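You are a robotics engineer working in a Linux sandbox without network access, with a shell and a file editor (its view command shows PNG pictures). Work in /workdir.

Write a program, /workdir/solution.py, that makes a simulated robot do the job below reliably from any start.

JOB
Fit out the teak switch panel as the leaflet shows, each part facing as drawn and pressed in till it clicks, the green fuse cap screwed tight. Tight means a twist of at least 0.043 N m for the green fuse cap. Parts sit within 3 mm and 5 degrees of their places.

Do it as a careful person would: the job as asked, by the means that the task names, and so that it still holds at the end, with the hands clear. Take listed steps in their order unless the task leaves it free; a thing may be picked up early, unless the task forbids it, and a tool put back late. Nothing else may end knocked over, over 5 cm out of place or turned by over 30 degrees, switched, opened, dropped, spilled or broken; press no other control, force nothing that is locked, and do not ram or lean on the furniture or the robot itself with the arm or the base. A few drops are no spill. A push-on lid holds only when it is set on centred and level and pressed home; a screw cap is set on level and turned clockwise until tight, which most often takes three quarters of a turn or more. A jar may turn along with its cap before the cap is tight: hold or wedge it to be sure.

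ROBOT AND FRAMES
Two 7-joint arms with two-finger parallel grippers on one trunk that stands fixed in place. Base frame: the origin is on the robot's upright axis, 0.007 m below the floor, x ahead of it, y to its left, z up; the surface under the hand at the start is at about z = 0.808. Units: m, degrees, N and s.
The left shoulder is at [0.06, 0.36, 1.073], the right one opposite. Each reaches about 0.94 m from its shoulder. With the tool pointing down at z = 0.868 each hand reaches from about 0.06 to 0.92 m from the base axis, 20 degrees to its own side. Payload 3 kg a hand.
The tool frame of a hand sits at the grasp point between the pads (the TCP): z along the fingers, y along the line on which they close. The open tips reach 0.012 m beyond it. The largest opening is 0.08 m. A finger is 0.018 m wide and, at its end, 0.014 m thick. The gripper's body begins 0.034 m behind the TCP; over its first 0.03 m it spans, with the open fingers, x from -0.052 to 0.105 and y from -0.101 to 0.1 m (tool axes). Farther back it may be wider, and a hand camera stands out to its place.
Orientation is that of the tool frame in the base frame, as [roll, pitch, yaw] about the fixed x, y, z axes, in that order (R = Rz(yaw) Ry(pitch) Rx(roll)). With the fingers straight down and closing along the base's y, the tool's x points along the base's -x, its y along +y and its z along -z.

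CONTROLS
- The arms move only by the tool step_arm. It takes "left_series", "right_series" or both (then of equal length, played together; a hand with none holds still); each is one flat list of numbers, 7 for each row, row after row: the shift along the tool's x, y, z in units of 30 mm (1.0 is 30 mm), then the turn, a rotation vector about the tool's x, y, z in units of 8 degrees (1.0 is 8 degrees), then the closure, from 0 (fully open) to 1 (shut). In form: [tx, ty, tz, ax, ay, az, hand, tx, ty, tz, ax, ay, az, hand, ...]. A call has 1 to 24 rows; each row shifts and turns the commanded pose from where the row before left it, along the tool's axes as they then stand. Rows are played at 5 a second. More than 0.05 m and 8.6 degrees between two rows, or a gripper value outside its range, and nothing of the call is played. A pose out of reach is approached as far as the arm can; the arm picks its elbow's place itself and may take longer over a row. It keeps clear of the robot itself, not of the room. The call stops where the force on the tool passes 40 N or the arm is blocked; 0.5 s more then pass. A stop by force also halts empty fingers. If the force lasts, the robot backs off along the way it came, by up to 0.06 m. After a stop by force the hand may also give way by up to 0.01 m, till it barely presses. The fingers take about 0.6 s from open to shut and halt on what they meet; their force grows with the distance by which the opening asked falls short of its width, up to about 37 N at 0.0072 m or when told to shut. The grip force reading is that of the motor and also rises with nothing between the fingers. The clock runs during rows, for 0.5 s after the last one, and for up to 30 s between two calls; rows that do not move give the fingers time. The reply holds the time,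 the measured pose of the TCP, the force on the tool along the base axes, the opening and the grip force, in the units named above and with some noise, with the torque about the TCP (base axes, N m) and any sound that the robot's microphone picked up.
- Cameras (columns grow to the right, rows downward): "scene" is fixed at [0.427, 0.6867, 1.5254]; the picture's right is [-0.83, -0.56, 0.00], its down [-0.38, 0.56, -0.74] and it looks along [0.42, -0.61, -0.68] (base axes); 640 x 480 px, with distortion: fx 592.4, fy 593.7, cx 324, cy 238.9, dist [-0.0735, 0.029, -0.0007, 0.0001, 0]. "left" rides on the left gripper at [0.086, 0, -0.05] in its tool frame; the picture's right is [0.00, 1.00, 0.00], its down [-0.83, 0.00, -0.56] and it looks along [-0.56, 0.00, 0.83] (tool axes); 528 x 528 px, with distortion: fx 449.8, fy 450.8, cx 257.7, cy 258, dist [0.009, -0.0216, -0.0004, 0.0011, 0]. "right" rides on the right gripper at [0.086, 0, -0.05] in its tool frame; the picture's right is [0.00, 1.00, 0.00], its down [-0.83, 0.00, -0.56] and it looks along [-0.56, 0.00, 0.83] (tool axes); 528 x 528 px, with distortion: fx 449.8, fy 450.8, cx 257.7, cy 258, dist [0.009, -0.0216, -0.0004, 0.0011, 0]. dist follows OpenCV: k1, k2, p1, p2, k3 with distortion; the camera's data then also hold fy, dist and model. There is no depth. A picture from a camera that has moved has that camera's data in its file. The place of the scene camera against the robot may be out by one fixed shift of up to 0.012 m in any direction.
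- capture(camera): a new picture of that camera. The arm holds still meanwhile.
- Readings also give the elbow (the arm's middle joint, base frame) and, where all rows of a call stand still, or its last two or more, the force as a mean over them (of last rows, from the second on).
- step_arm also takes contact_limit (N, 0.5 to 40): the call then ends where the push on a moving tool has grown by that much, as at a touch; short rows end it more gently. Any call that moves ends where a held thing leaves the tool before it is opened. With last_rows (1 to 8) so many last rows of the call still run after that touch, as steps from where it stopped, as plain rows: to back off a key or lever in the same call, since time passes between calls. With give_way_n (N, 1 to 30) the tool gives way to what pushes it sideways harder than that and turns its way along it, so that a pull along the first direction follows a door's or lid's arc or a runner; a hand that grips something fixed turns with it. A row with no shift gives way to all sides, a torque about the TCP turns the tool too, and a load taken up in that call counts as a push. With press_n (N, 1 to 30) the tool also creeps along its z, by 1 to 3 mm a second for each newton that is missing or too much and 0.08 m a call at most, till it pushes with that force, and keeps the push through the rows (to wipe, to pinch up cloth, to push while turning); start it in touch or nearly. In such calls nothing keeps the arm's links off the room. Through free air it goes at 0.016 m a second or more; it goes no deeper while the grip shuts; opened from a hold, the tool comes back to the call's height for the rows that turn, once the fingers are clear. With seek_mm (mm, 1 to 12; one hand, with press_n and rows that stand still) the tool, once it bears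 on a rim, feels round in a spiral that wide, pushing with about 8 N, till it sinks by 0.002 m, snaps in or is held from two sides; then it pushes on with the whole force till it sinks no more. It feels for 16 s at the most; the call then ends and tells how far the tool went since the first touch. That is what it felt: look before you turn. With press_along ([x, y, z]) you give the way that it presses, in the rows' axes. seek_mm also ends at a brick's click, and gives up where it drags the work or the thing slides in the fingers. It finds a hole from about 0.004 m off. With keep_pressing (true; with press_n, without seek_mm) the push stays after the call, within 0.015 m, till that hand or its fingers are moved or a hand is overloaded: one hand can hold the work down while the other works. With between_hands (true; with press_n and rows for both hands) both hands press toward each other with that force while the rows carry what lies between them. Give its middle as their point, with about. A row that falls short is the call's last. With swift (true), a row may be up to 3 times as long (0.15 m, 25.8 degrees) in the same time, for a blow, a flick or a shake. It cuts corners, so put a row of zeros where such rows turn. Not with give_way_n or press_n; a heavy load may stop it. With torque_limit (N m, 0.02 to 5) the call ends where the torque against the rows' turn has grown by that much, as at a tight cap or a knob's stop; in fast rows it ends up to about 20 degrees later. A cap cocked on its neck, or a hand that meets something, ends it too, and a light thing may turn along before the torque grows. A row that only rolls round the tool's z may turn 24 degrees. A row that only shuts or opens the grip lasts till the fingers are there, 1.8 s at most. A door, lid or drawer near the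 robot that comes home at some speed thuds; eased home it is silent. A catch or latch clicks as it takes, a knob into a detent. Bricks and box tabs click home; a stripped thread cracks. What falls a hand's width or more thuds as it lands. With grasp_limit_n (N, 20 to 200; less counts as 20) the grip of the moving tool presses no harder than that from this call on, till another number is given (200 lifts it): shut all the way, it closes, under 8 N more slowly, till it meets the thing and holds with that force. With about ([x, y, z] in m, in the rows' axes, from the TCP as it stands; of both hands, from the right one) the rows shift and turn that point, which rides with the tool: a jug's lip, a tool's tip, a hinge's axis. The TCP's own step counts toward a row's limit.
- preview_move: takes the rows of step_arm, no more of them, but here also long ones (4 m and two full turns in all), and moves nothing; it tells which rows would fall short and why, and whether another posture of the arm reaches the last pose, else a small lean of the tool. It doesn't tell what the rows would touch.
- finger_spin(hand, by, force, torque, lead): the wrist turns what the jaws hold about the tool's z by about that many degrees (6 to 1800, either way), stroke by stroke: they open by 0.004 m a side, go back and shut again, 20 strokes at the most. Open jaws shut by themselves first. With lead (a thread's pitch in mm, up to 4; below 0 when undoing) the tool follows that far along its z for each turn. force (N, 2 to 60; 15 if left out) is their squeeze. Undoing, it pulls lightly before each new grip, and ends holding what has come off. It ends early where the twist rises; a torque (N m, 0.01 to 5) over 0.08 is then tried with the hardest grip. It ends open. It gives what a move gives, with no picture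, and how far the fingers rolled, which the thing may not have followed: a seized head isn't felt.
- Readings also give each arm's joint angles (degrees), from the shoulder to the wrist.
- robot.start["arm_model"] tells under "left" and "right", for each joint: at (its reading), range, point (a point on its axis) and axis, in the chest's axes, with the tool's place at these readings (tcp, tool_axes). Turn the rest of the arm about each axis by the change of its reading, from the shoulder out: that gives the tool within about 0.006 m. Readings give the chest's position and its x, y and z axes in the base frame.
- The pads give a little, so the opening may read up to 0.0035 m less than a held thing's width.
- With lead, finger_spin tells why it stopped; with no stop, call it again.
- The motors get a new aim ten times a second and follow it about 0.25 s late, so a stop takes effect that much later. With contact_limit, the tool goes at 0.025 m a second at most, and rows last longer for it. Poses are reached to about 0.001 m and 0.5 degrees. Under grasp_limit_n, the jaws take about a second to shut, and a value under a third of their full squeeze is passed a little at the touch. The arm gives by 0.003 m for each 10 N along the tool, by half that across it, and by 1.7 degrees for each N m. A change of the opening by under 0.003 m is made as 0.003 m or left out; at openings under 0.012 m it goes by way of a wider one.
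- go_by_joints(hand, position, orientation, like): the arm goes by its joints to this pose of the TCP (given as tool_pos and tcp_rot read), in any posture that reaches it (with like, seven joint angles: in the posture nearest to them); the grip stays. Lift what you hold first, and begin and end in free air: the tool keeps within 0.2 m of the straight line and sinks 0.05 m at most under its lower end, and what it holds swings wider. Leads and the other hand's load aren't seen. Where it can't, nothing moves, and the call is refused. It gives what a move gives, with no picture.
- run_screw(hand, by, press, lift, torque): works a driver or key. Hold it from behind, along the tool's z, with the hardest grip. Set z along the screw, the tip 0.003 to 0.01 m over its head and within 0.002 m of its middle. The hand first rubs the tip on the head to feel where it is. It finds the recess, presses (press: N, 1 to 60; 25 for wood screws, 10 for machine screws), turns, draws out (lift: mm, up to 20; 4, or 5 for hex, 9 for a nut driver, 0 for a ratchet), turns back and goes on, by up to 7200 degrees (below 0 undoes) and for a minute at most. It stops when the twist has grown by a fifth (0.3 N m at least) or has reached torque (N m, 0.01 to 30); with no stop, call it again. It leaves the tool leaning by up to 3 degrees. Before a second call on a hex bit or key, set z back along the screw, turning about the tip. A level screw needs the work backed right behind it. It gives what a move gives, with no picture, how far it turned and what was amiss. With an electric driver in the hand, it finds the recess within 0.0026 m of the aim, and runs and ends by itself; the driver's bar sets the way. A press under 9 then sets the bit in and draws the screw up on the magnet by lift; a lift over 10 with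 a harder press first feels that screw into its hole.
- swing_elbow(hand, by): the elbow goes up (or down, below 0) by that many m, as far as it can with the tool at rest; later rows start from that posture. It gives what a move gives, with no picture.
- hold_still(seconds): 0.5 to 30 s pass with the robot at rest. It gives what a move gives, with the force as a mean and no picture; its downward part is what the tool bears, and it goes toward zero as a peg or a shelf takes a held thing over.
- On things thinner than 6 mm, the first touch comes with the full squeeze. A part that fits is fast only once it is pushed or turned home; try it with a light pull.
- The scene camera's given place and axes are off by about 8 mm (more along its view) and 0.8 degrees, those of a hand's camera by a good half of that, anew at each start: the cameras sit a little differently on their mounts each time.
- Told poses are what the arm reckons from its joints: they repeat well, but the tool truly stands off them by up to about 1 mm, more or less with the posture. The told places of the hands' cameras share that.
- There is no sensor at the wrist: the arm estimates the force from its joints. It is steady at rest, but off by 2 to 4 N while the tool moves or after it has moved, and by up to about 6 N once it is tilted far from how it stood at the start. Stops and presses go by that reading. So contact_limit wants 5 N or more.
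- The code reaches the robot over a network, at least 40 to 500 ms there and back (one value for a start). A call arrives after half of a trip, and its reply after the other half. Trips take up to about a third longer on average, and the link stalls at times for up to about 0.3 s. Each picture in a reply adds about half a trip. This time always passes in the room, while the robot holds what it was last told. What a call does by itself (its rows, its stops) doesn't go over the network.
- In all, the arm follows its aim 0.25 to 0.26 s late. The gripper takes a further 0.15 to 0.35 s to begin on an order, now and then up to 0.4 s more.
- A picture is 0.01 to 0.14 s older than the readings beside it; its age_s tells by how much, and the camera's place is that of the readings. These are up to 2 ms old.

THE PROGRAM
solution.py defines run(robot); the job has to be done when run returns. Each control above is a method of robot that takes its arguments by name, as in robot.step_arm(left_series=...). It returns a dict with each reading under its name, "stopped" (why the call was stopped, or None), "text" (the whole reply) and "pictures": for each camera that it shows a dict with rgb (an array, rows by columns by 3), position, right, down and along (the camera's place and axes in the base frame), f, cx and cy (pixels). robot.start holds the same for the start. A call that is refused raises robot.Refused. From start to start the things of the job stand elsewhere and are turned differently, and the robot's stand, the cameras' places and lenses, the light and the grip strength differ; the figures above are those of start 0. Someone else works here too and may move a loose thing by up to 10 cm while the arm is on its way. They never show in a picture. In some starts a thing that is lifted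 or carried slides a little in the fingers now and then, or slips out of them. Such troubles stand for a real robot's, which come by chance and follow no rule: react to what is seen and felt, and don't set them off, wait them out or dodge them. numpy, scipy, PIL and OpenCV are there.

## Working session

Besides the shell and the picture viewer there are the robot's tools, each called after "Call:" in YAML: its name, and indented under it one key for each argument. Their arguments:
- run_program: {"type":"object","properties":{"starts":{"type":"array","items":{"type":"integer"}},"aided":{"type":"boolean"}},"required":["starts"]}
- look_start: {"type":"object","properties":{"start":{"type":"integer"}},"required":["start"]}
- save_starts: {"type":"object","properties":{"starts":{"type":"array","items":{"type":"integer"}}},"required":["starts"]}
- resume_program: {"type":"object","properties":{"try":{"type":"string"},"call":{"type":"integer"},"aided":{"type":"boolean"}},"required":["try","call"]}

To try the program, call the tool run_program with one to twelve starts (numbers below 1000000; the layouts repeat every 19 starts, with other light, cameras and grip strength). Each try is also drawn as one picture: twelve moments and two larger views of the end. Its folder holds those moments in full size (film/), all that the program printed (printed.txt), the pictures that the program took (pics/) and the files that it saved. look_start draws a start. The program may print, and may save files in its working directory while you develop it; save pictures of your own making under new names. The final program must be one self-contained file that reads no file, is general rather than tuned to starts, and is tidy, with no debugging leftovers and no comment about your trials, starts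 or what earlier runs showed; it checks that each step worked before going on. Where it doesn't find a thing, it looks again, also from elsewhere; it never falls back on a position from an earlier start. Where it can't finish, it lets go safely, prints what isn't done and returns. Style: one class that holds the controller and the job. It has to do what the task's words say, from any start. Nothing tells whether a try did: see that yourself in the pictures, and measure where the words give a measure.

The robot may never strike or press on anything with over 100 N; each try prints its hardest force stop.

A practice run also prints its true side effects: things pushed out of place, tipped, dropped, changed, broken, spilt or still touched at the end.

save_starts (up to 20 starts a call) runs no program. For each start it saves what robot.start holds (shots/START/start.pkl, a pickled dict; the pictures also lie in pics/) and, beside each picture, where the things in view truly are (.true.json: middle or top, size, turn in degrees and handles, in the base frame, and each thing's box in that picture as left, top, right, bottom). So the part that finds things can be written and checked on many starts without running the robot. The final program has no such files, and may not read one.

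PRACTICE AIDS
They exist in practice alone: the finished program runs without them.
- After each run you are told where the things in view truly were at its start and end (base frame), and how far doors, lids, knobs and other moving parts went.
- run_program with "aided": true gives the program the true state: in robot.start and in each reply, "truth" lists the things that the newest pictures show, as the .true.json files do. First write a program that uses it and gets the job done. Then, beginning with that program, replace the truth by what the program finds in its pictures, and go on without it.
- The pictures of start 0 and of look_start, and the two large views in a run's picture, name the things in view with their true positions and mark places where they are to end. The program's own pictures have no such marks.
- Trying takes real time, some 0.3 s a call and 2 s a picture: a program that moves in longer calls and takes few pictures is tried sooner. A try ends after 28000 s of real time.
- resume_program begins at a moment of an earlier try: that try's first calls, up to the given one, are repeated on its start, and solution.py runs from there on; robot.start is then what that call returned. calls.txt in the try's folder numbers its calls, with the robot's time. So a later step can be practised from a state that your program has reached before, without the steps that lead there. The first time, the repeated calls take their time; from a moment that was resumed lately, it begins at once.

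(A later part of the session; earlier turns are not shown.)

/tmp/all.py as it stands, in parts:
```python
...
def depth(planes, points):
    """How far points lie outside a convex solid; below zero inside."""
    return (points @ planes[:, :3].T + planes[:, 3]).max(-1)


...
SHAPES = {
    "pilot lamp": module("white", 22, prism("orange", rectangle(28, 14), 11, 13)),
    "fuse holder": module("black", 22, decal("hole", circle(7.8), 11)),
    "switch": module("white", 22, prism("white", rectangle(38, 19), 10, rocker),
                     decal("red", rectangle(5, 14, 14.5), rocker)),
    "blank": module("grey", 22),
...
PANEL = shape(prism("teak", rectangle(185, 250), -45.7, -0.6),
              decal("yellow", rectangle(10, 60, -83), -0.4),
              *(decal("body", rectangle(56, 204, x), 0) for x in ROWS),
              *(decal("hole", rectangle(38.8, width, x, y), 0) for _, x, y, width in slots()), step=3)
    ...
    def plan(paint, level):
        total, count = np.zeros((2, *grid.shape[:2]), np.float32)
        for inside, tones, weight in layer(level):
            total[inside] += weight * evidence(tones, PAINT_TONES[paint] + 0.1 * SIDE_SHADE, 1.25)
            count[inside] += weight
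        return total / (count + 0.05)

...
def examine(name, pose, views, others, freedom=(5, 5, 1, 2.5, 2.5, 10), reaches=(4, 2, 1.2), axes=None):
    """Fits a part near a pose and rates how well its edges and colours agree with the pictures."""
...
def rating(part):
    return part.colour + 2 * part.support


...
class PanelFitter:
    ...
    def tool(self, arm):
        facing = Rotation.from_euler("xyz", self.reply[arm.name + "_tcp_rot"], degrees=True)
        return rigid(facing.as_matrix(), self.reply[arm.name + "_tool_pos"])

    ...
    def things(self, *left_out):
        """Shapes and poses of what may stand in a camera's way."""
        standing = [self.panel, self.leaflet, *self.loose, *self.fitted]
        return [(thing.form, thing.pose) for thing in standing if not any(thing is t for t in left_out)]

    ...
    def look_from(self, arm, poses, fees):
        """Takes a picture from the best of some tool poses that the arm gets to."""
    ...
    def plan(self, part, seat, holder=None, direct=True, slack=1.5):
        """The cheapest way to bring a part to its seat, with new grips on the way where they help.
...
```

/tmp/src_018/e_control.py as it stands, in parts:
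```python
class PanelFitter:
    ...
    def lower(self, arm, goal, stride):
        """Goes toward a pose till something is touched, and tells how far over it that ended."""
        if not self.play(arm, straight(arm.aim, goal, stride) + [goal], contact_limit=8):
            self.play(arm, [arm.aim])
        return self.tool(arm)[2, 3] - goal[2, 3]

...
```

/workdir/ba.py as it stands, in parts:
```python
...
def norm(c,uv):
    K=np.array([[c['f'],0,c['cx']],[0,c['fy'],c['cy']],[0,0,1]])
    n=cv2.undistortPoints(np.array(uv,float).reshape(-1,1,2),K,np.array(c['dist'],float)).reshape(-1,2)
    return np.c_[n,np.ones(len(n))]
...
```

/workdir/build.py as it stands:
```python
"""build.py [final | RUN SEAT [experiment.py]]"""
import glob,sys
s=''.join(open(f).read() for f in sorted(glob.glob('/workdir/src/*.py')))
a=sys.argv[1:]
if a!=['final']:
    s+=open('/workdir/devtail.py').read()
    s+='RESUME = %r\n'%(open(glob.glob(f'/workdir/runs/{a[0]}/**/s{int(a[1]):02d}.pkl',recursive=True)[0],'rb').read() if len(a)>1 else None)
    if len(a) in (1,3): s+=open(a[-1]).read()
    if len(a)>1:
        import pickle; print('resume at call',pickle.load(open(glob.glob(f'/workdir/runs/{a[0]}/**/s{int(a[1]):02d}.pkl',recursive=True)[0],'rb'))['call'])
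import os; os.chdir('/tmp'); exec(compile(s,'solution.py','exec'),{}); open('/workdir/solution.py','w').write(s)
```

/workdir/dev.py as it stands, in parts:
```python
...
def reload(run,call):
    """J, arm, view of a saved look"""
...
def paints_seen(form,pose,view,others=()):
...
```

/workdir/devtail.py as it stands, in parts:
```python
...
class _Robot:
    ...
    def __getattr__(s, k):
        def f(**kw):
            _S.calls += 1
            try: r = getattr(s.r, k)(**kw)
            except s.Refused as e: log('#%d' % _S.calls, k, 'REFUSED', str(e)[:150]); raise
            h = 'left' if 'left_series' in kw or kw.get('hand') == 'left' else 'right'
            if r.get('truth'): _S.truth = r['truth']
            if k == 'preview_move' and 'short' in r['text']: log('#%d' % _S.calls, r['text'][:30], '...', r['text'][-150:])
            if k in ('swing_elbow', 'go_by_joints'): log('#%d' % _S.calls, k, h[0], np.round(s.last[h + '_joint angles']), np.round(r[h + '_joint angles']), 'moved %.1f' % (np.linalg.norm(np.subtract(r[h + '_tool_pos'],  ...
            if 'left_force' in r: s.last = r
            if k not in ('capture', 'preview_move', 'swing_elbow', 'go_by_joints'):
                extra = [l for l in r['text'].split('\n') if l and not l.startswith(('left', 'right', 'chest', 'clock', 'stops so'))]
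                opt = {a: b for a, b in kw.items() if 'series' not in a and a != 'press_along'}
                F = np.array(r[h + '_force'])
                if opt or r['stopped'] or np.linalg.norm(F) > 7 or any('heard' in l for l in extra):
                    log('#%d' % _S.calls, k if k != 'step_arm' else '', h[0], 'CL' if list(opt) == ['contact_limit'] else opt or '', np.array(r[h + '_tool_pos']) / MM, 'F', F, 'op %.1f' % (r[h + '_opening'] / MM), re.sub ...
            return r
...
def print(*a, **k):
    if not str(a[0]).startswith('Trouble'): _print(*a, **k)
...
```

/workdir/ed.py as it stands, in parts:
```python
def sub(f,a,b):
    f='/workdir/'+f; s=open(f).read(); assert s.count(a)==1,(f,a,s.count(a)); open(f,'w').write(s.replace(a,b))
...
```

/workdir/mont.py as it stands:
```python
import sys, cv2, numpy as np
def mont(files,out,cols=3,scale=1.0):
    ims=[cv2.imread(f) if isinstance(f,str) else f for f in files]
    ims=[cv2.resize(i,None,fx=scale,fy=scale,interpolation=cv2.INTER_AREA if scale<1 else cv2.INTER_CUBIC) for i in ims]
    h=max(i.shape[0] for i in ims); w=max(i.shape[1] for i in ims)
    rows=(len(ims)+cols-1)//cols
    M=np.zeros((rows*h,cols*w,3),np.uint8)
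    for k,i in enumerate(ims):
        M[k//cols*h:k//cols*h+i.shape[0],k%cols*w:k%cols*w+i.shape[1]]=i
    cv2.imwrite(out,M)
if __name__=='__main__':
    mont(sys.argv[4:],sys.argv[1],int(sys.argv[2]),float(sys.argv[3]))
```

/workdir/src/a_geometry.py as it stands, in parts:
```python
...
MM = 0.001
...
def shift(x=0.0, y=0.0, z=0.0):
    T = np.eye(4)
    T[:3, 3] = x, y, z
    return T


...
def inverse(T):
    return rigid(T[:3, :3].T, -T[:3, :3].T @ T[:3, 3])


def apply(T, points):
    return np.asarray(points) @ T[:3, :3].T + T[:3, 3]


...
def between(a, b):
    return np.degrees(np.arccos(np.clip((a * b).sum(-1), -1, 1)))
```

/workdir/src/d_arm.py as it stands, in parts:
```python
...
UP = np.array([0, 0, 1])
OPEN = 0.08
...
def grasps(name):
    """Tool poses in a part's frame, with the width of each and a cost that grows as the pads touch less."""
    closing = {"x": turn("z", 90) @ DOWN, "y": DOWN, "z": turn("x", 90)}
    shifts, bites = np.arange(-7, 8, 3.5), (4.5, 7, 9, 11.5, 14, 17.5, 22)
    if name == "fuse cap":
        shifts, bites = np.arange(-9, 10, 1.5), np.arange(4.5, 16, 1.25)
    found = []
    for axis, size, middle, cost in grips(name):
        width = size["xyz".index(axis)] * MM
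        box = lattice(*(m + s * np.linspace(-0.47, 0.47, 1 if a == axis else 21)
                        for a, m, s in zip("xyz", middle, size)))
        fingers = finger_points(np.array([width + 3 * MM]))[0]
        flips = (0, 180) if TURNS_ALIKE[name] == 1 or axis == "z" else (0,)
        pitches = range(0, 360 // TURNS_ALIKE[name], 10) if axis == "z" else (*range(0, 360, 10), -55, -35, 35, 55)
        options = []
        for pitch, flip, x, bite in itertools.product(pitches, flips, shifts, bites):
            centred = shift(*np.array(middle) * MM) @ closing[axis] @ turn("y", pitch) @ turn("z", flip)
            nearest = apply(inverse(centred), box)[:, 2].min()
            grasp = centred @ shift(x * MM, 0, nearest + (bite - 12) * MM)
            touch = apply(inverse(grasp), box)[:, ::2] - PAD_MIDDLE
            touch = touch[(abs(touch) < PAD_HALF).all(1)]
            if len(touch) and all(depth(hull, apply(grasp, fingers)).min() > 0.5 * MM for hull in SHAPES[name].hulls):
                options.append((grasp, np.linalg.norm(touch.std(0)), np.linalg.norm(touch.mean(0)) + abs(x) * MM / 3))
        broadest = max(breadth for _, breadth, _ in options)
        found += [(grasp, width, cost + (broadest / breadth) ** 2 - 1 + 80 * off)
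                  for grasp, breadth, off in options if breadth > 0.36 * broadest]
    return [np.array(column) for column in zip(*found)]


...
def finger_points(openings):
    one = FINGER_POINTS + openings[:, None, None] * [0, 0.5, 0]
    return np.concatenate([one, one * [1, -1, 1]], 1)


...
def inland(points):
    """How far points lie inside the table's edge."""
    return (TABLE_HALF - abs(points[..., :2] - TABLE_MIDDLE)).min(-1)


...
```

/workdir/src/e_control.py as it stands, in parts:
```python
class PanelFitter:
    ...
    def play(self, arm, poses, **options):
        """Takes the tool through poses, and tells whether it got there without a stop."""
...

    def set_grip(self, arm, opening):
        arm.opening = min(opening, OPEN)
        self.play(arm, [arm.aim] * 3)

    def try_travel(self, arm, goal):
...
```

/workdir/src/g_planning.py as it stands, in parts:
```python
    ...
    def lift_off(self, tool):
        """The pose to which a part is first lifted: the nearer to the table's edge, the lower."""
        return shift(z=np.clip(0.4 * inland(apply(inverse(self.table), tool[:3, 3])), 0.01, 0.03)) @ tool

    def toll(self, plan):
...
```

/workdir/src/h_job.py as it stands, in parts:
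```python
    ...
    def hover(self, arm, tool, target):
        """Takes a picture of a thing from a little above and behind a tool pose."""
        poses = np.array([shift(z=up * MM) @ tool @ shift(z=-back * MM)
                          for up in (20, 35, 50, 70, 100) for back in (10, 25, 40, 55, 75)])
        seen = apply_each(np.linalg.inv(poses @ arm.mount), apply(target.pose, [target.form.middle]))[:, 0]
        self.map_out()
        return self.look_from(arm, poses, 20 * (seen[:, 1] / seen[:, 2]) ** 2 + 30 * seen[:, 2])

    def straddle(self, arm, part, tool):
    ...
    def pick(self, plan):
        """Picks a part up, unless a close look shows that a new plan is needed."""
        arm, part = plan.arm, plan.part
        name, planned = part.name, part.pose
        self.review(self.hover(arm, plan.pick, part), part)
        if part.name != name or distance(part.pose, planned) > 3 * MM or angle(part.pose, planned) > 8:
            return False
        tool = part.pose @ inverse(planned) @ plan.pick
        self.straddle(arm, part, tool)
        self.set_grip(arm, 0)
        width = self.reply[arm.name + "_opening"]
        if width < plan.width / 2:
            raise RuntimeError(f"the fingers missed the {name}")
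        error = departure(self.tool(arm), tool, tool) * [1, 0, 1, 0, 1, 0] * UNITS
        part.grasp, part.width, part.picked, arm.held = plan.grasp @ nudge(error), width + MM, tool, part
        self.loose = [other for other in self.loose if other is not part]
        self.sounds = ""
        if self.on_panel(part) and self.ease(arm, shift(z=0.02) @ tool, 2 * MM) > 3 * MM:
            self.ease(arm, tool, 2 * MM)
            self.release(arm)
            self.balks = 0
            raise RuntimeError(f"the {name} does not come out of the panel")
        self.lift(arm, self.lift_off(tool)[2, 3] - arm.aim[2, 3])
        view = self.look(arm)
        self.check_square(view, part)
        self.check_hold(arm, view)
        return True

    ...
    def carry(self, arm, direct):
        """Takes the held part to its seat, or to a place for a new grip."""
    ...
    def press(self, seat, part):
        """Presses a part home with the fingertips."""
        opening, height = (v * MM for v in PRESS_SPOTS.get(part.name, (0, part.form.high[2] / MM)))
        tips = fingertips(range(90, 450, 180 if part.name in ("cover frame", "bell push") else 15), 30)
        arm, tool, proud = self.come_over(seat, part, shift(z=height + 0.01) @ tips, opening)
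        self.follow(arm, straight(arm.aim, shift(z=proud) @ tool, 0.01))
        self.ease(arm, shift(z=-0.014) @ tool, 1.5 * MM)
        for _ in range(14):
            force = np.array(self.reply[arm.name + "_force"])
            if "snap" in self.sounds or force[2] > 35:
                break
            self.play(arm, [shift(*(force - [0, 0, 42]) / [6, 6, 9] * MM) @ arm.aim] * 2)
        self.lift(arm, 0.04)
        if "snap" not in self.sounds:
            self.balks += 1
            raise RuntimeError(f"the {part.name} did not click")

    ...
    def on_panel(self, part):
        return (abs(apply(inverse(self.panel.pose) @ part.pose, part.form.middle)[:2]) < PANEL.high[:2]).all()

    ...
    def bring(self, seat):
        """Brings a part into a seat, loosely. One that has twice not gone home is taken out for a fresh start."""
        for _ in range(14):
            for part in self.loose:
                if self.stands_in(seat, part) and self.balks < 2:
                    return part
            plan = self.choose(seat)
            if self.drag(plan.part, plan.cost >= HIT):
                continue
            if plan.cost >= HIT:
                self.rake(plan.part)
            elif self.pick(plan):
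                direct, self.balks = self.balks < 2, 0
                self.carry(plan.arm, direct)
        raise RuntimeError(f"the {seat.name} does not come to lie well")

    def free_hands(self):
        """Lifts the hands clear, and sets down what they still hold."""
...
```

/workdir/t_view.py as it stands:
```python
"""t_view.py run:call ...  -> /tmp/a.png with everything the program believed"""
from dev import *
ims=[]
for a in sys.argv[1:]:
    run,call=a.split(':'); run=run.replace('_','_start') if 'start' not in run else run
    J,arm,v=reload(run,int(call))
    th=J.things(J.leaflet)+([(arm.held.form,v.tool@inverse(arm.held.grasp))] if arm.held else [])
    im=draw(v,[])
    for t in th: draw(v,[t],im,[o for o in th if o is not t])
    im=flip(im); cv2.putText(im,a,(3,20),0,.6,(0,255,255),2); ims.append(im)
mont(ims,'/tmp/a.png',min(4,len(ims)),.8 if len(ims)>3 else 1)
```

View /tmp/a.png

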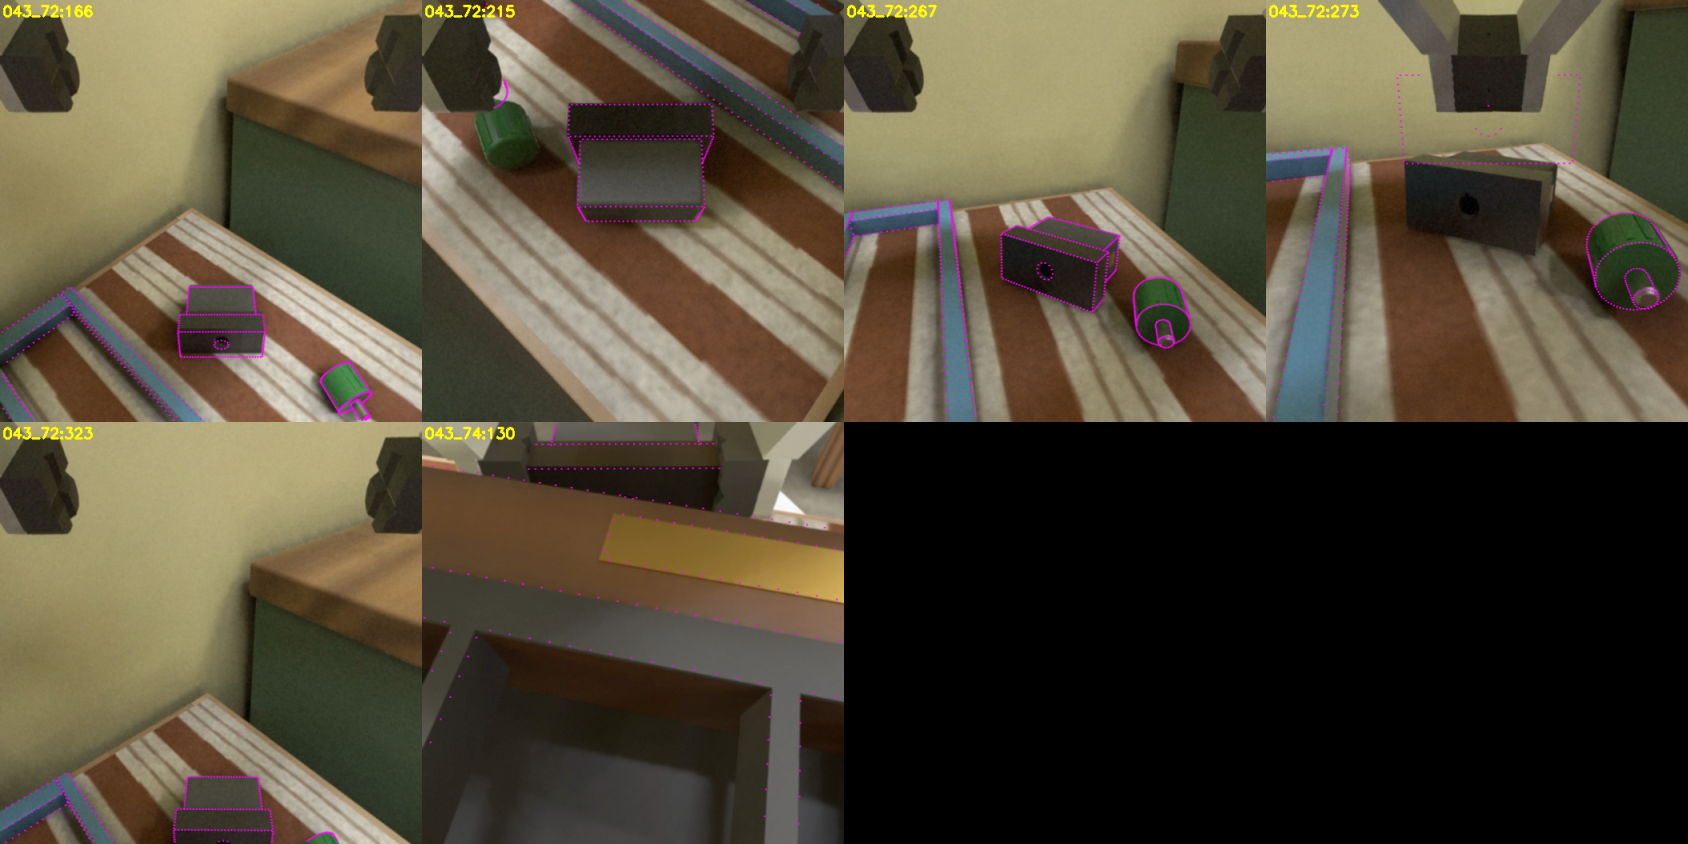

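```bash
cd /workdir && cp /tmp/risk.txt /tmp/risk1.txt; (timeout 3500 python t_risk.py > /tmp/risk.txt 2>&1 &) ; grep -n "passed its limit" runs/043_start72/log.txt | cut -c1-200; grep -c "passed its limit" runs/0{27,29,32,42,43}_*/log.txt | grep -v ':0'; grep -B5 -A6 '!! check_hold #130' runs/043_start74/log.txt | cut -c1-220
```

```text
56:   #271  r  [ 869.6 -353.1  824.3] F [ 0.7 -1.4  2.6] op 44.2 stopped in row 1 (right hand): the force on the tool passed its limit at 40 N (the readings are from after the stop); the commanded pos
416:   #1062  r  [ 632.9 -369.1  821.2] F [-2.  -0.2  3.9] op 11.0 stopped in row 1 (right hand): the force on the tool passed its limit at 72 N (the readings are from after the stop); the commanded p
runs/029_start25/log.txt:1
runs/043_start72/log.txt:2
== seat 1 fuse holder #118 cpu 50
  pick #118 left fuse holder [-120.6  -36.3   10.2] cost 11.1 w 45/54 9 > 5 [-69.7 306.2  11. ] tcp [0.  8.3 5.5]
   #122 swing_elbow l [  -3.   31.   39.  115.  -39.   40. -114.] [  18.   25.   16.  116.  -21.   35. -125.] moved 1.2 
   review #123 fuse holder [ 0.5  1.   0.7  0.2 -1.1  0.1] sup 0.72 col 0.84 
   #127  l CL [588.4  24.6 825.6] F [-1.2 -0.4 -0.5] op 53.8 
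   !! check_hold #130 the fuse holder is not made out in the fingers
   #137  l CL [668.  354.4 848.5] F [-0.5 -0.4 -1.6] op 44.5 
   #138  l CL [667.8 354.8 827. ] F [-0.2 -0.7 -1.8] op 44.5 TOUCH9
 survey: missing {} fuse hol -71,299,12 up0.1 r1.96 #179 cpu 108
  pick #179 left fuse holder [-71.1 298.8  11.6] cost 3.3 w 45/54 34v > 50 final tcp [ 0.   4.8 14.1]
   review #183 fuse holder [ 0.7  0.5 -0.3  0.1  0.1 -0.1] sup 0.63 col 0.91 
   #186  l CL [672.  364.9 823.5] F [-0.6 -0.3 -0.7] op 53.8 
```

```bash
cd /workdir && sed -n 410,424p runs/043_start72/log.txt | cut -c1-200; grep -B4 -A3 "passed its limit" runs/029_start25/log.txt | cut -c1-200; awk '/!! carry #483/,/== seat 9 /' runs/043_start64/log.txt | grep -v "swing_elbow\|steer" | cut -c1-170 | head -42; python t_view.py 043_72:1058 043_72:1064 2>&1 | tail -1; ls runs/043_start72/v10[56]*
```

```text
  #1050  l  [667.7 -18.4 865.8] F [-2.8 -0.3 12.5] op 50.0 
  #1051  l  [667.2 -18.4 864.9] F [-2.7  1.1 17.5] op 50.0 heard: snap
== seat 15 socket guard #1052 cpu 469
  pick #1052 right socket guard [ -69.2 -350.9    8.1] cost 0.7 w 11/31 0 > 0 final tcp [ 0.   3.5 15.3]
   review #1058 socket guard [ 0.9  1.5 -0.2  0.3  0.   0.5] sup 0.57 col 0.81 
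   #1061  r CL [ 632.8 -369.   820.8] F [-1.5 -0.2  1.4] op 31.2 
   #1062  r  [ 632.9 -369.1  821.2] F [-2.  -0.2  3.9] op 11.0 stopped in row 1 (right hand): the force on the tool passed its limit at 72 N (the readings are from after the stop); the commanded pose 
   hold #1064 [-0.3  0.  -0.5  0.   0.  -0. ] sup 0.55 op 11.0 
   #1068 swing_elbow r [  1.  40.  32.  95. -25.  53. -46.] [  6.  38.  27.  95. -20.  52. -48.] moved 0.4 
   hold #1069 [ 0.   0.   0.1 -0.   0.   0. ] sup 0.54 op 11.0 
   sight panel [1.03, 0.07, 0.55, -0.0, -0.06, -0.02] sup 0.44
   insert #1069 0
    #1070  r CL [662.7 -36.7 881.8] F [-1.2 -0.3  1. ] op 11.0 
    steer #1076 [662.3 -36.2 882.1] [-0.27, 0.11, -0.04, 0.23, 0.15, -0.18]
    #1077  r CL [662.3 -35.6 873.7] F [-1.8 -1.1  1.8] op 11.0 TOUCH13
== seat 15 socket guard #787 cpu 258
  pick #787 right socket guard [ -96.5 -252.4    7. ] cost 0.7 w 11/31 1 > 0 final tcp [ 0.   3.5 15.3]
   review #793 socket guard [ 1.2 -0.  -0.2 -0.3 -0.4 -0.1] sup 0.60 col 0.78 
   #796  r CL [ 650.6 -308.5  823.8] F [-0.2 -0.5  0.5] op 31.5 
   #797  r  [ 650.4 -308.3  825.3] F [-0.6 -1.5  0.3] op 15.3 stopped in row 1 (right hand): the force on the tool passed its limit at 40 N (the readings are from after the stop); the commanded pose i
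   hold #799 [ 0.1  0.2  0.2 -0.1 -0.   0.1] sup 0.51 op 11.1 
   hold #803 [-0.1 -0.1 -0.2 -0.1  0.   0.1] sup 0.52 op 11.1 
   sight panel [-0.07, 0.1, -0.29, -0.07, -0.02, -0.12] sup 0.26 n 1185
  !! carry #483 the blank has left the fingers
 survey: missing {} blank 76,384,11 up-1.0 r1.79 #526 cpu 190
  pick #526 left blank [ 75.6 383.9  10.9] cost 12.5 w 38/54 50 > 45v [-66.5 312.5  11. ] tcp [ -0.   -6.3 -20.8]
   review #532 blank [ 0.1 -0.6 -0.3 -0.1  0.5 -0.2] sup 0.50 col 0.64 
   #535  l CL [825.7 280.7 834.5] F [ 5.4 -2.6 -0.8] op 53.4 
   hold #538 [-1.9 -0.   0.2 -0.2  1.8 -0.2] sup 0.58 op 37.4 
  !! carry #538 the blank does not go to its place in this grip
   #545  l CL [684.1 232.8 846.7] F [ 0.5 -2.9  0.8] op 37.4 
   #546  l CL [684.2 232.5 834.7] F [ 4.  -2.4  0.7] op 37.4 TOUCH7
 survey: missing {} blank -68,320,11 up-1.0 r1.80 #587 cpu 221
  pick #587 left blank [-68.1 320.5  10.7] cost 12.4 w 38/54 50 > 45v [-66.5 312.5  11. ] tcp [ -0.   -6.3 -20.8]
   review #591 blank [-0.4  0.4 -0.6  0.7 -0.1  0.1] sup 0.64 col 0.70 
   #594  l CL [677.1 242.8 834.5] F [ 1.5 -3.2 -0.2] op 54.1 
   hold #597 [-1.1  0.1 -0.2 -0.1  1.8  0.1] sup 0.61 op 37.4 
  !! carry #597 the blank does not go to its place in this grip
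   #606  l CL [685.2 233.2 848. ] F [ 4.1 -1.9 -0.3] op 37.4 
   #607  l CL [685.8 232.9 834.4] F [ 2.5 -3.8 -0.7] op 37.4 TOUCH8
 survey: missing {} blank -57,319,11 up-1.0 r1.74 #650 cpu 253
  pick #650 right blank [-57.1 319.   11.4] cost 11.9 w 38/54 40 > 55v [-58.3 317.3  11. ] tcp [ -0.   -7.7 -14.8]
   review #655 blank [ 0.3  0.1  0.1 -0.5  0.   0.1] sup 0.60 col 0.71 
   #658  r CL [684.9 232.2 829.5] F [-1.   0.9  0.1] op 53.8 
   hold #661 [-2.1  0.3  1.4  0.2  1.2 -0.3] sup 0.48 op 37.4 
   hold #666 [-0.  -0.1  0.  -0.  -0.1  0. ] sup 0.60 op 37.4 
   put #666 [-58.3 317.3  11. ] up 0.1 56v
    #667  r CL [672.3 235.4 819.9] F [-0.7  0.4  4.8] op 37.4 
  pick #669 left blank [-58.4 317.4  11.5] cost 3.7 w 45/54 30v > 55 final tcp [ 0.   7.7 10.9]
   review #675 blank [-2.8  0.4 -1.1  0.2 -0.3  0. ] sup 0.79 col 0.94 
  pick #675 left blank [-61.2 317.5  10.3] cost 3.7 w 45/54 29v > 55 final tcp [ 0.   7.7 10.9]
   review #678 blank [-0.1  0.   0.2  0.  -0.  -0. ] sup 0.80 col 0.94 
   #681  l CL [698.1 232.9 822.6] F [ 3.1 -1.9 -0.5] op 54.1 
   hold #684 [ 1.6 -0.1 -1.7 -0.4 -1.2  0.2] sup 0.85 op 44.3 
   hold #689 [-0.7  0.5  0.5  0.3  0.  -0. ] sup 0.73 op 44.3 
   sight panel [-0.77, 0.71, 0.14, 0.18, -0.01, 0.01] sup 0.51
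   insert #689 56
    #690  l CL [678.2 -41.4 885.4] F [-1.6 -0.3 -1.5] op 44.3 
    #697  l CL [677.7 -40.5 873.1] F [-1.5 -2.2  5.2] op 44.3 
 press #699
  sight panel [-0.0, 0.0, 0.81, -0.21, -0.09, -0.0] sup 0.39
  seated #703 [-1.5  0.8 12.9 -0.7 -3.4  1. ]
  #705  l CL [677.4 -47.8 879.2] F [ 3.3 -1.6  1.4] op 0.0 TOUCH16
  #707  l  [677.6 -48.  879.1] F [ 1.5 -0.5  7.8] op 0.0 
  #708  l  [678.  -48.2 877.8] F [ 0.4  0.4 13.1] op 0.0 
runs/043_start72/v1058.pkl
runs/043_start72/v1064.pkl
runs/043_start72/v1069.pkl
```

```bash
cd /workdir && python - <<'E'
from dev import *
for c in (166,323,369):
    J,arm,v=reload('043_start72',c); p=[p for p in J.loose if p.name=='fuse holder'][0]
    s=examine(p.name,p.pose,[v],J.things(p)); print(c,'close',v.close,'h %.0f'%((v.tool[2,3]-J.table[2,3])/MM),'sup %.2f col %.2f sight %.0f rating %.2f'%(s.support,s.colour,s.sight,rating(s)),np.round(arm.creams[-1],2),np.median(arm.creams,0).round(2))
    if c!=323: paints_seen(p.form,s.pose,v,J.things(p))
E
grep -n -A8 "^def rating\|^def traced" src/c_vision*.py | cut -d- -f3- | cut -c1-140
```

```text
166 close False h 162 sup 0.61 col 0.01 sight 1717 rating 1.22 [ 5.01  0.05 -0.13] [ 5.07  0.05 -0.12]
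    body [ 0. -0.  2.] 60 [-0.97 -0.02 -0.06] [-0.62 -0.05  0.07] -0.46
    black [-1.  2.  0.] 68 [-1.68  0.1  -0.04] [-1.58  0.03 -0.05] 0.42
    black [ 0. -0.  2.] 36 [-1.35  0.02 -0.17] [-1.05 -0.03  0.03] -0.42
    hole [-1.  2.  0.] 21 [-2.58  0.08  0.05] [-1.83  0.06 -0.12] 0.65
323 close False h 170 sup 0.55 col -0.33 sight 1231 rating 0.77 [ 5.03  0.05 -0.13] [ 5.07  0.05 -0.13]
369 close True h 143 sup 0.67 col 0.79 sight 1705 rating 2.13 [ 5.03  0.05 -0.13] [ 5.07  0.05 -0.13]
    body [ 0. -0.  2.] 60 [-1.14 -0.02 -0.09] [-0.62 -0.05  0.07] -0.81
    black [-1.  1.  0.] 68 [-1.72  0.08 -0.05] [-1.58  0.03 -0.05] 0.38
    black [ 0. -0.  2.] 36 [-1.49 -0.   -0.18] [-1.05 -0.03  0.03] -0.62
    hole [-1.  1.  0.] 21 [-2.89  0.05  0.03] [-1.83  0.06 -0.12] 0.58
src/c_vision.py:131:def traced(form, pose, view):
    """How much of a shape's edge is in sight, and how much of that is found; edges that coincide count once."""
    paints, _, pixels, normals = visible_edges(form, pose, view, ())
    if len(pixels) == 0:
        return 0, 0
    offsets, strength = edge_candidates(view, pixels, normals, 4, paints)
    apart = pixels[:, None] - pixels
    alike = np.exp(-(apart * normals).sum(-1) ** 2 / 6 - (apart ** 2).sum(-1) / 100)
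    share = 1 / alike.sum(1)

src/c_vision2.py:150:def rating(part):
    return part.colour + 2 * part.support


def convincing(part):
    return part.support > 0.3 and rating(part) > 1.1 and part.sight > 100


def lookalikes(name, pose):
```

```bash
cd /workdir && grep -n "\.close" src/*.py | cut -c1-160; grep -n -A2 "^def hidden" src/c_vision.py; python - <<'E'
from ed import *
sub('src/h_job.py','''        return self.look_from(arm, poses, 20 * (seen[:, 1] / seen[:, 2]) ** 2 + 30 * seen[:, 2])
''','''        view = self.look_from(arm, poses, 20 * (seen[:, 1] / seen[:, 2]) ** 2 + 30 * seen[:, 2])
        view.close = True
        return view
''')
sub('src/e_control.py','''    def set_grip(self, arm, opening):
        arm.opening = min(opening, OPEN)
        self.play(arm, [arm.aim] * 3)
''','''    def set_grip(self, arm, opening, **options):
        arm.opening = min(opening, OPEN)
        self.play(arm, [arm.aim] * 3, **options)

    def pinch(self, arm):
        """Shuts the fingers, gently till they have met what is between them; gives its width."""
        for squeeze in (20, 200):
            self.set_grip(arm, 0, grasp_limit_n=squeeze)
        return self.reply[arm.name + "_opening"]
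''')
sub('src/h_job.py','''        self.set_grip(arm, 0)
        width = self.reply[arm.name + "_opening"]
''','''        width = self.pinch(arm)
''')
sub('src/g_planning.py','''        """The pose to which a part is first lifted: the nearer to the table's edge, the lower."""
        return shift(z=np.clip(0.4 * inland(apply(inverse(self.table), tool[:3, 3])), 0.01, 0.03)) @ tool
''','''        """The pose to which a part is first lifted: lower near the table's edge, unless the panel may hide it."""
        spot = apply(inverse(self.table), tool[:3, 3])
        by_panel = (abs(spot[:2]) < PANEL.high[:2] + [0.06, 0.02]).all()
        return shift(z=0.03 if by_panel else np.clip(0.4 * inland(spot), 0.01, 0.03)) @ tool
''')
sub('devtail.py',"if 'series' not in a and a != 'press_along'}","if 'series' not in a and a != 'press_along'}\n                if 'grasp_limit_n' in opt: opt = 'G%d %.0fN' % (opt['grasp_limit_n'], r[h + '_gripper_force'])")
E
cat x_first.py; python build.py x_first.py; sleep 400; diff <(sed 's/ [0-9]*s / /' /tmp/risk1.txt) <(sed 's/ [0-9]*s / /' /tmp/risk.txt) | grep '>'
```

```text
src/c_vision.py:80:        inner = evidence(sample(view.tones, line[:, :-6]), paints[:, None], 1.7, view.close)
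src/c_vision2.py:49:            sums = evidence(tones + shadows, models[index], 1.0, view.close) @ area
src/f_looking.py:23:        view.close = view.tool[2, 3] < self.panel.pose[2, 3] + 0.11
src/f_looking.py:27:        if inside.sum() > 1200 and not view.close:
33:def hidden(points, eye, things):
34-    """Which points are covered, as seen from the eye, by any of the (shape, pose) pairs."""
35-    covered = np.zeros(len(points), bool)
def experiment(J):
    J.get_ready()
    for s in SEATS[:4]: J.fill(s)
> 1 26 carries: pilot lamp 16 | fuse holder 25 | drag blank
> 2 27 carries: main switch 18 | fuse cap 24
> 3 27 carries: drag fuse holder | switch 26 | bell push 26
> 4 27 carries: fuse holder 14 | drag switch | switch 17
```

```bash
cd /workdir && python build.py 043_start72 15
```

```text
resume at call 1052
```

Call:
resume_program:
  try: "043_start72"
  call: 1052

```text
start 72: the program ran to its end; ended at 3000 s after 395 calls; force stops 1, the hardest at 40 N; side effects: none; picture: runs/044_start72/film.png
truly, at the start (base frame, m): pilot lamp module middle [0.613, -0.18, 0.808], turned -70.0 degrees; fuse holder module middle [0.921, -0.357, 0.808], turned -50.0 degrees; white switch module middle [0.689, 0.186, 0.815], turned -119.0 degrees; white switch module middle [0.601, 0.227, 0.808], turned 49.0 degrees; white switch module middle [0.932, 0.314, 0.808], turned 47.0 degrees; white switch module middle [0.783, 0.325, 0.808], turned -160.0 degrees; fan regulator module middle [0.762, 0.167, 0.818], turned -15.0 degrees; red main switch module middle [0.762, -0.198, 0.815], turned -52.0 degrees; grey blank module middle [0.855, 0.333, 0.808], turned -4.0 degrees; white switch module middle [0.624, -0.278, 0.808], turned -130.0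 degrees; socket module middle [0.696, -0.28, 0.814], turned -82.0 degrees; white switch module middle [0.57, -0.354, 0.807], turned -163.0 degrees; blue bell push module middle [0.713, 0.269, 0.808], turned 28.0 degrees; blue cover frame middle [0.88, 0.239, 0.802], turned -2.0 degrees; blue cover frame middle [0.864, -0.281, 0.802], turned -2.0 degrees; green fuse cap middle [0.807, -0.366, 0.806], turned -27.0 degrees
truly, at the end (base frame, m): pilot lamp module middle [0.756, 0.061, 0.839], turned -92.0 degrees; fuse holder module middle [0.755, 0.038, 0.839], turned -92.0 degrees; white switch module middle [0.754, 0.015, 0.84], turned -92.0 degrees; white switch module middle [0.754, -0.008, 0.84], turned -92.0 degrees; white switch module middle [0.667, -0.074, 0.84], turned -92.0 degrees; white switch module middle [0.753, -0.031, 0.84], turned -92.0 degrees; fan regulator module middle [0.751, -0.088, 0.842], turned -92.0 degrees; red main switch module middle [0.67, 0.052, 0.839], turned -92.0 degrees; grey blank module middle [0.669, 0.018, 0.838], turned 88.0 degrees; white switch module middle [0.669, -0.005, 0.839], turned -92.0 degrees; socket module middle [0.668, -0.04, 0.838], turned -92.0 degrees; white switch module middle [0.752, -0.054, 0.84], turned -92.0 degrees; blue bell push module middle [0.666, -0.097, 0.839], turned 88.0 degrees; blue cover frame middle [0.668, -0.017, 0.848], turned 88.0 degrees; blue cover frame middle [0.753, -0.019, 0.848], turned 88.0 degrees; green fuse cap middle [0.755, 0.038, 0.859], turned -79.0 degrees
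!! check_hold #1064 the socket guard has left the fingers
All parts have clicked home and the fuse cap is tight.
fitted 18 calls 1447 cpu 148
```

```bash
cd /workdir && grep -v swing_elbow runs/044_start72/log.txt | cut -c1-230 | head -22; grep -c "pick #" runs/044_start72/log.txt; grep " G20 \| G200 " runs/044_start72/log.txt | cut -c1-100 | tail -8
```

```text
== seat 15 socket guard #1052 cpu 1
  pick #1052 right socket guard [ -69.2 -350.9    8.1] cost 0.7 w 11/31 0 > 0 final tcp [ 0.   3.5 15.3]
   review #1057 socket guard [ 0.5  2.3  0.3 -0.7 -0.3  0.5] sup 0.58 col 0.77 
   #1060  r CL [ 631.8 -367.8  819.8] F [-0.9 -0.1  1.5] op 31.2 
   #1061  r G20 17N [ 631.7 -367.9  819.8] F [-0.9  0.1  1.6] op 21.0 
   #1062  r G200 36N [ 631.7 -367.8  819.8] F [-1.   0.   1.8] op 20.8 
   !! check_hold #1064 the socket guard has left the fingers
   #1069  r CL [ 673.1 -238.   840. ] F [-0.7 -0.3  2.5] op 11.0 
   #1070  r CL [ 673.3 -237.7  821.8] F [-0.2  0.   0.9] op 11.0 TOUCH9
 survey: missing {} socket g -33,-218,8 up1.0 r2.05 #1116 cpu 13
  pick #1116 right socket guard [ -32.7 -217.8    7.8] cost 0.7 w 11/31 1 > 0 final tcp [-0.  -3.5 15.3]
   review #1120 socket guard [ 0.4 -0.9 -0.2 -0.3 -0.1 -0.4] sup 0.64 col 0.85 
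   #1123  r CL [ 669.8 -233.   819.9] F [-0.8 -0.3  2.9] op 31.0 
   #1124  r G20 16N [ 669.8 -232.9  820.4] F [-2.  -0.3  4.8] op 11.5 
   #1125  r G200 37N [ 669.8 -232.8  820.4] F [-1.8 -0.3  4.7] op 11.2 
   hold #1127 [-0.3  0.1 -0.5  0.   0.  -0. ] sup 0.51 op 11.2 
   hold #1131 [ 0.4 -0.1  1.5 -0.1  0.1  0.3] sup 0.57 op 11.0 
   sight panel [-0.05, -0.09, 0.7, 0.05, -0.13, -0.06] sup 0.44
   insert #1131 0
    #1132  r CL [662.6 -42.7 883.1] F [-0.8 -0.8  1.5] op 11.0 
    steer #1138 [662.  -42.9 883.1] [0.27, 0.37, -0.08, -0.06, -0.23, 0.07]
    #1139  r CL [661.8 -42.2 872.4] F [-0.5 -0.7  4.9] op 11.0 
15
   #1348  l G20 17N [ 625.2 -298.9  812.5] F [1.3 2.4 6.1] op 17.0 
   #1349  l G200 37N [ 625.3 -299.   812.5] F [1.4 2.  6. ] op 16.8 
   #1364  l G20 18N [ 625.6 -298.1  812.8] F [ 0.8 -0.5  5.6] op 17.0 
   #1365  l G200 37N [ 625.5 -298.1  812.8] F [ 1.5 -0.8  5.3] op 16.8 
   #1380  l G20 18N [ 625.7 -298.2  812.8] F [ 1.4 -0.6  6.4] op 17.0 
   #1381  l G200 37N [ 625.7 -298.   812.8] F [ 1.3 -0.2  6.6] op 16.8 
   #1396  l G20 18N [ 624.9 -297.9  813. ] F [ 1.3 -0.2  5.8] op 17.0 
   #1397  l G200 37N [ 624.9 -297.8  813. ] F [1.1 0.3 6. ] op 16.8 
```

```bash
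cd /workdir && awk '/== seat 17/,0' runs/044_start72/log.txt | grep "pick\|hold\|put\|SLID\|review" | cut -c1-150 | sed -n '1,17p;50,70p'; echo; for f in runs/04[23]_*/log.txt runs/032*/log.txt; do echo -n "$(awk '/== seat 17/,0' $f | grep -c 'pick #') "; done
```

```text
  pick #1205 right fuse cap [ 132.4 -353.8    8.4] cost 22.0 w 23/32 10 > 10 [ -62.6 -282.8    9. ] tcp [6.1 8.4 4.1]
   review #1211 fuse cap [-0.5 -0.1  0.7 -0.   0.1 -0.2] sup 0.70 col 0.79 
   hold #1218 [-0.  -0.1  0.   0.   0.  -0. ] sup 0.74 op 23.2 
   hold #1223 [-0.1 -0.  -0.2  0.  -0.  -0. ] sup 0.68 op 23.2 
   put #1223 [ -62.6 -282.8    9. ] up 0.0 10
  pick #1226 left fuse cap [ -63.3 -282.8    9.5] cost 4.9 w 18/27 50v > 40 final tcp [ 0.   5.2 14.2]
   review #1232 fuse cap [ 1.5 -1.  -1.   0.1  0.6 -0.4] sup 0.78 col 0.91 
   hold #1239 [ 0.4 -0.3 -2.  -0.2 -0.5 -0.2] sup 0.73 op 16.8 
   hold #1242 [-0. -0.  0. -0. -0. -0.] sup 0.77 op 16.8 
   put #1242 [ -64.1 -282.8    9. ] up 0.0 49v
  pick #1245 left fuse cap [ -64.1 -282.7   10. ] cost 4.8 w 18/27 50v > 40 final tcp [ 0.   5.2 14.2]
   review #1248 fuse cap [ 0.6  0.8 -1.3  0.1  0.4  2.9] sup 0.76 col 0.90 
   hold #1255 [-0.6 -0.2 -0.9  0.  -0.   0. ] sup 0.71 op 16.8 
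   hold #1258 [ 0. -0. -0.  0. -0.  0.] sup 0.72 op 16.8 
   put #1258 [ -64.1 -282.8    9. ] up 0.0 50v
  pick #1261 left fuse cap [ -63.4 -283.2    9.9] cost 4.9 w 18/27 50v > 40 final tcp [ 0.   5.2 14.2]
   review #1264 fuse cap [ 0.3  0.4 -1.5  0.   0.6  0.3] sup 0.79 col 0.90 
   put #1370 [ -64.1 -281.3    9. ] up 0.0 49v
  pick #1373 left fuse cap [ -64.  -281.5   10. ] cost 4.8 w 18/27 50v > 40 final tcp [ 0.   5.2 14.2]
   review #1376 fuse cap [ 1.  -0.6 -1.2  0.1  0.4 -2.6] sup 0.79 col 0.92 
   hold #1383 [ 0.1 -0.2 -1.9 -0.2 -0.6 -0.1] sup 0.72 op 16.8 
   hold #1386 [ 0.  -0.1 -0.   0.  -0.   0. ] sup 0.77 op 16.8 
   put #1386 [ -64.1 -281.3    9. ] up 0.0 50v
  pick #1389 left fuse cap [ -63.7 -281.4    9.8] cost 4.8 w 18/27 50v > 40 final tcp [ 0.   5.2 14.2]
   review #1392 fuse cap [ 0.7  0.1 -1.   0.1  0.7  0.7] sup 0.80 col 0.91 
   hold #1399 [-0.8 -0.2 -1.1 -0.  -0.  -0. ] sup 0.69 op 16.8 
   hold #1404 [ 0.   0.1 -0.   0.  -0.   0. ] sup 0.67 op 16.8 

3 3 2 2 1 3 2 2 2 3 0 3 3 4 2 3 2 2 2 3 3 3 
```

```bash
cd /workdir && python - <<'E'
from ed import *
sub('src/h_job.py','''        for _ in range(14):
            for part in self.loose:''','''        for count in range(14):
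            for part in self.loose:''')
sub('src/h_job.py','''                self.carry(plan.arm, direct)
''','''                self.carry(plan.arm, direct)
                if (plan.final or count > 3) and not self.on_panel(plan.part):
                    plan.arm.mishaps.append(plan.pick)
''')
sub('src/d_arm.py','''            if len(touch) and all(depth(hull, apply(grasp, fingers)).min() > 0.5 * MM for hull in SHAPES[name].hulls):
                options.append((grasp, np.linalg.norm(touch.std(0)), np.linalg.norm(touch.mean(0)) + abs(x) * MM / 3))
        broadest = max(breadth for _, breadth, _ in options)
        found += [(grasp, width, cost + (broadest / breadth) ** 2 - 1 + 80 * off)
                  for grasp, breadth, off in options if breadth > 0.36 * broadest]
''','''            if len(touch) and gap(apply(grasp, fingers)) > 0.5 * MM:
                fault = 80 * np.linalg.norm(touch.mean(0)) + abs(x) / 37
                fault += 1.5 * (gap(apply(shift(z=-2.5 * MM) @ grasp, fingers)) < 0)
                options.append((grasp, np.linalg.norm(touch.std(0)), fault))
        broadest = max(breadth for _, breadth, _ in options)
        found += [(grasp, width, cost + (broadest / breadth) ** 2 - 1 + fault)
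                  for grasp, breadth, fault in options if breadth > 0.36 * broadest]
''')
sub('src/d_arm.py','''as the pads touch less."""
''','''as the pads touch less."""
    def gap(points):
        return min(depth(hull, points).min() for hull in SHAPES[name].hulls)

''')
E
python - <<'E'
from dev import *
h,w,f=grasps('socket guard')
for k in np.argsort(f)[:40:5]: print((h[k][:3,3]/MM).round(1),'lean %.0f'%between(h[k][:3,2],-UP),w[k],f[k].round(2),'lowest %.1f'%(apply(h[k],finger_points(w[[k]])[0])[:,2].min()/MM))
E
sleep 200; diff <(sed 's/ [0-9]*s / /' /tmp/risk1.txt) <(sed 's/ [0-9]*s / /' /tmp/risk.txt) | grep '>'; wc -l /tmp/risk.txt
```

```text
[ 0.   3.5 17.8] lean 0 0.0112 0.75 lowest 5.8
[ 0.   0.  15.7] lean 90 0.0112 0.9 lowest 5.2
[ 0.   4.1 16.5] lean 80 0.0112 0.92 lowest 6.1
[-0.  -1.9 19.3] lean 10 0.0112 1.03 lowest 6.3
[-0. -0. 19.] lean 20 0.0112 1.1 lowest 5.3
[-0.  -1.9 17.9] lean 60 0.0112 1.18 lowest 5.6
[ 0.   3.5 22.3] lean 0 0.0112 1.21 lowest 10.3
[ 0.   0.1 18. ] lean 50 0.0112 1.26 lowest 4.9
> 1 26 carries: pilot lamp 16 | fuse holder 25 | drag blank
> 2 27 carries: main switch 18 | fuse cap 24
> 3 27 carries: drag fuse holder | switch 26 | bell push 26
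> 4 27 carries: fuse holder 14 | drag switch | switch 17
> 6 25 carries: pilot lamp 15 | fuse holder 39 | drag switch | switch 15 | fuse cap 23
> 7 27 carries: switch 36
> 9 28 carries: drag switch | fuse cap 21
> 10 26 carries: drag switch | socket guard 14 | fuse cap 17
> 13 26 carries: drag fuse holder | fuse cap 15
> 15 25 carries: drag fuse holder | switch 16 | fuse cap 16
> 16 24 carries: switch 15 | fuse cap 21
> 17 25 carries: fuse holder 30 | fuse cap 17
19 /tmp/risk.txt
```

```bash
cd /workdir && python t_route.py
```

```text
7.18 switch max 29 mean 6 r 30v>60 F from -129,-100,9 (2) worst -121,-71,147 at 10/42 to -42,-58,62 (0)
3.18 switch max 26 mean 2 l 42>35 S from -124,-31,5 (0) worst -124,-31,50 at 3/51 to -55,304,30 (0)
17.1 fuse hold max 26 mean 2 l 1>5 S from -123,-37,10 (1) worst -123,-37,55 at 3/36 to -70,304,30 (0)
1.2 fuse hold max 15 mean 2 r 5>5 S from -91,-378,10 (2) worst -91,-378,25 at 2/37 to -45,-255,30 (0)
2.12 main swit max 14 mean 4 r 30>30 F from 195,-348,26 (1) worst 195,-348,192 at 8/43 to -42,69,62 (0)
10.14 switch max 12 mean 1 l 54v>30 F from 124,366,10 (0) worst 124,366,39 at 3/28 to -42,11,62 (0)
2.5 switch max 12 mean 1 l 29>55v S from -121,234,10 (1) worst -121,234,25 at 2/40 to -66,318,30 (0)
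2.7 switch max 10 mean 2 l 5>5 S from -117,167,12 (1) worst -117,167,27 at 2/23 to -69,315,30 (0)
3.7 switch max 9 mean 1 l 29v>55 S from 177,371,11 (0) worst 177,371,26 at 2/29 to -43,234,30 (0)
6.2 fuse hold max 9 mean 2 r 41>40 S from 213,-344,23 (0) worst -85,273,105 at 37/44 to -85,273,30 (1)
6.17 switch max 8 mean 1 r 20v>70 F from -132,96,9 (6) worst -93,241,61 at 13/42 to -42,-58,62 (0)
5.14 switch max 8 mean 1 r 35v>50 F from -117,278,10 (0) worst -91,181,66 at 9/38 to -42,11,62 (0)
4.14 blank max 7 mean 1 r 30v>60 F from -133,278,9 (7) worst -133,278,9 at 2/34 to -42,35,62 (0)
1.4 switch max 7 mean 1 r 50v>35 F from -106,298,13 (0) worst -80,283,108 at 10/32 to 43,34,62 (0)
18.2 switch max 7 mean 1 r 34v>50 F from -113,-238,11 (0) worst -113,-238,26 at 2/38 to 43,34,62 (0)
18.23 knob max 6 mean 0 l 18>20 F from 51,386,9 (6) worst 51,386,9 at 0/27 to 42,-69,82 (0)
496 496 mean of max 0.012, mean of mean 0.002, rows 30, secs 0.7 pcts [0.002 0.006 0.01  0.027]
```

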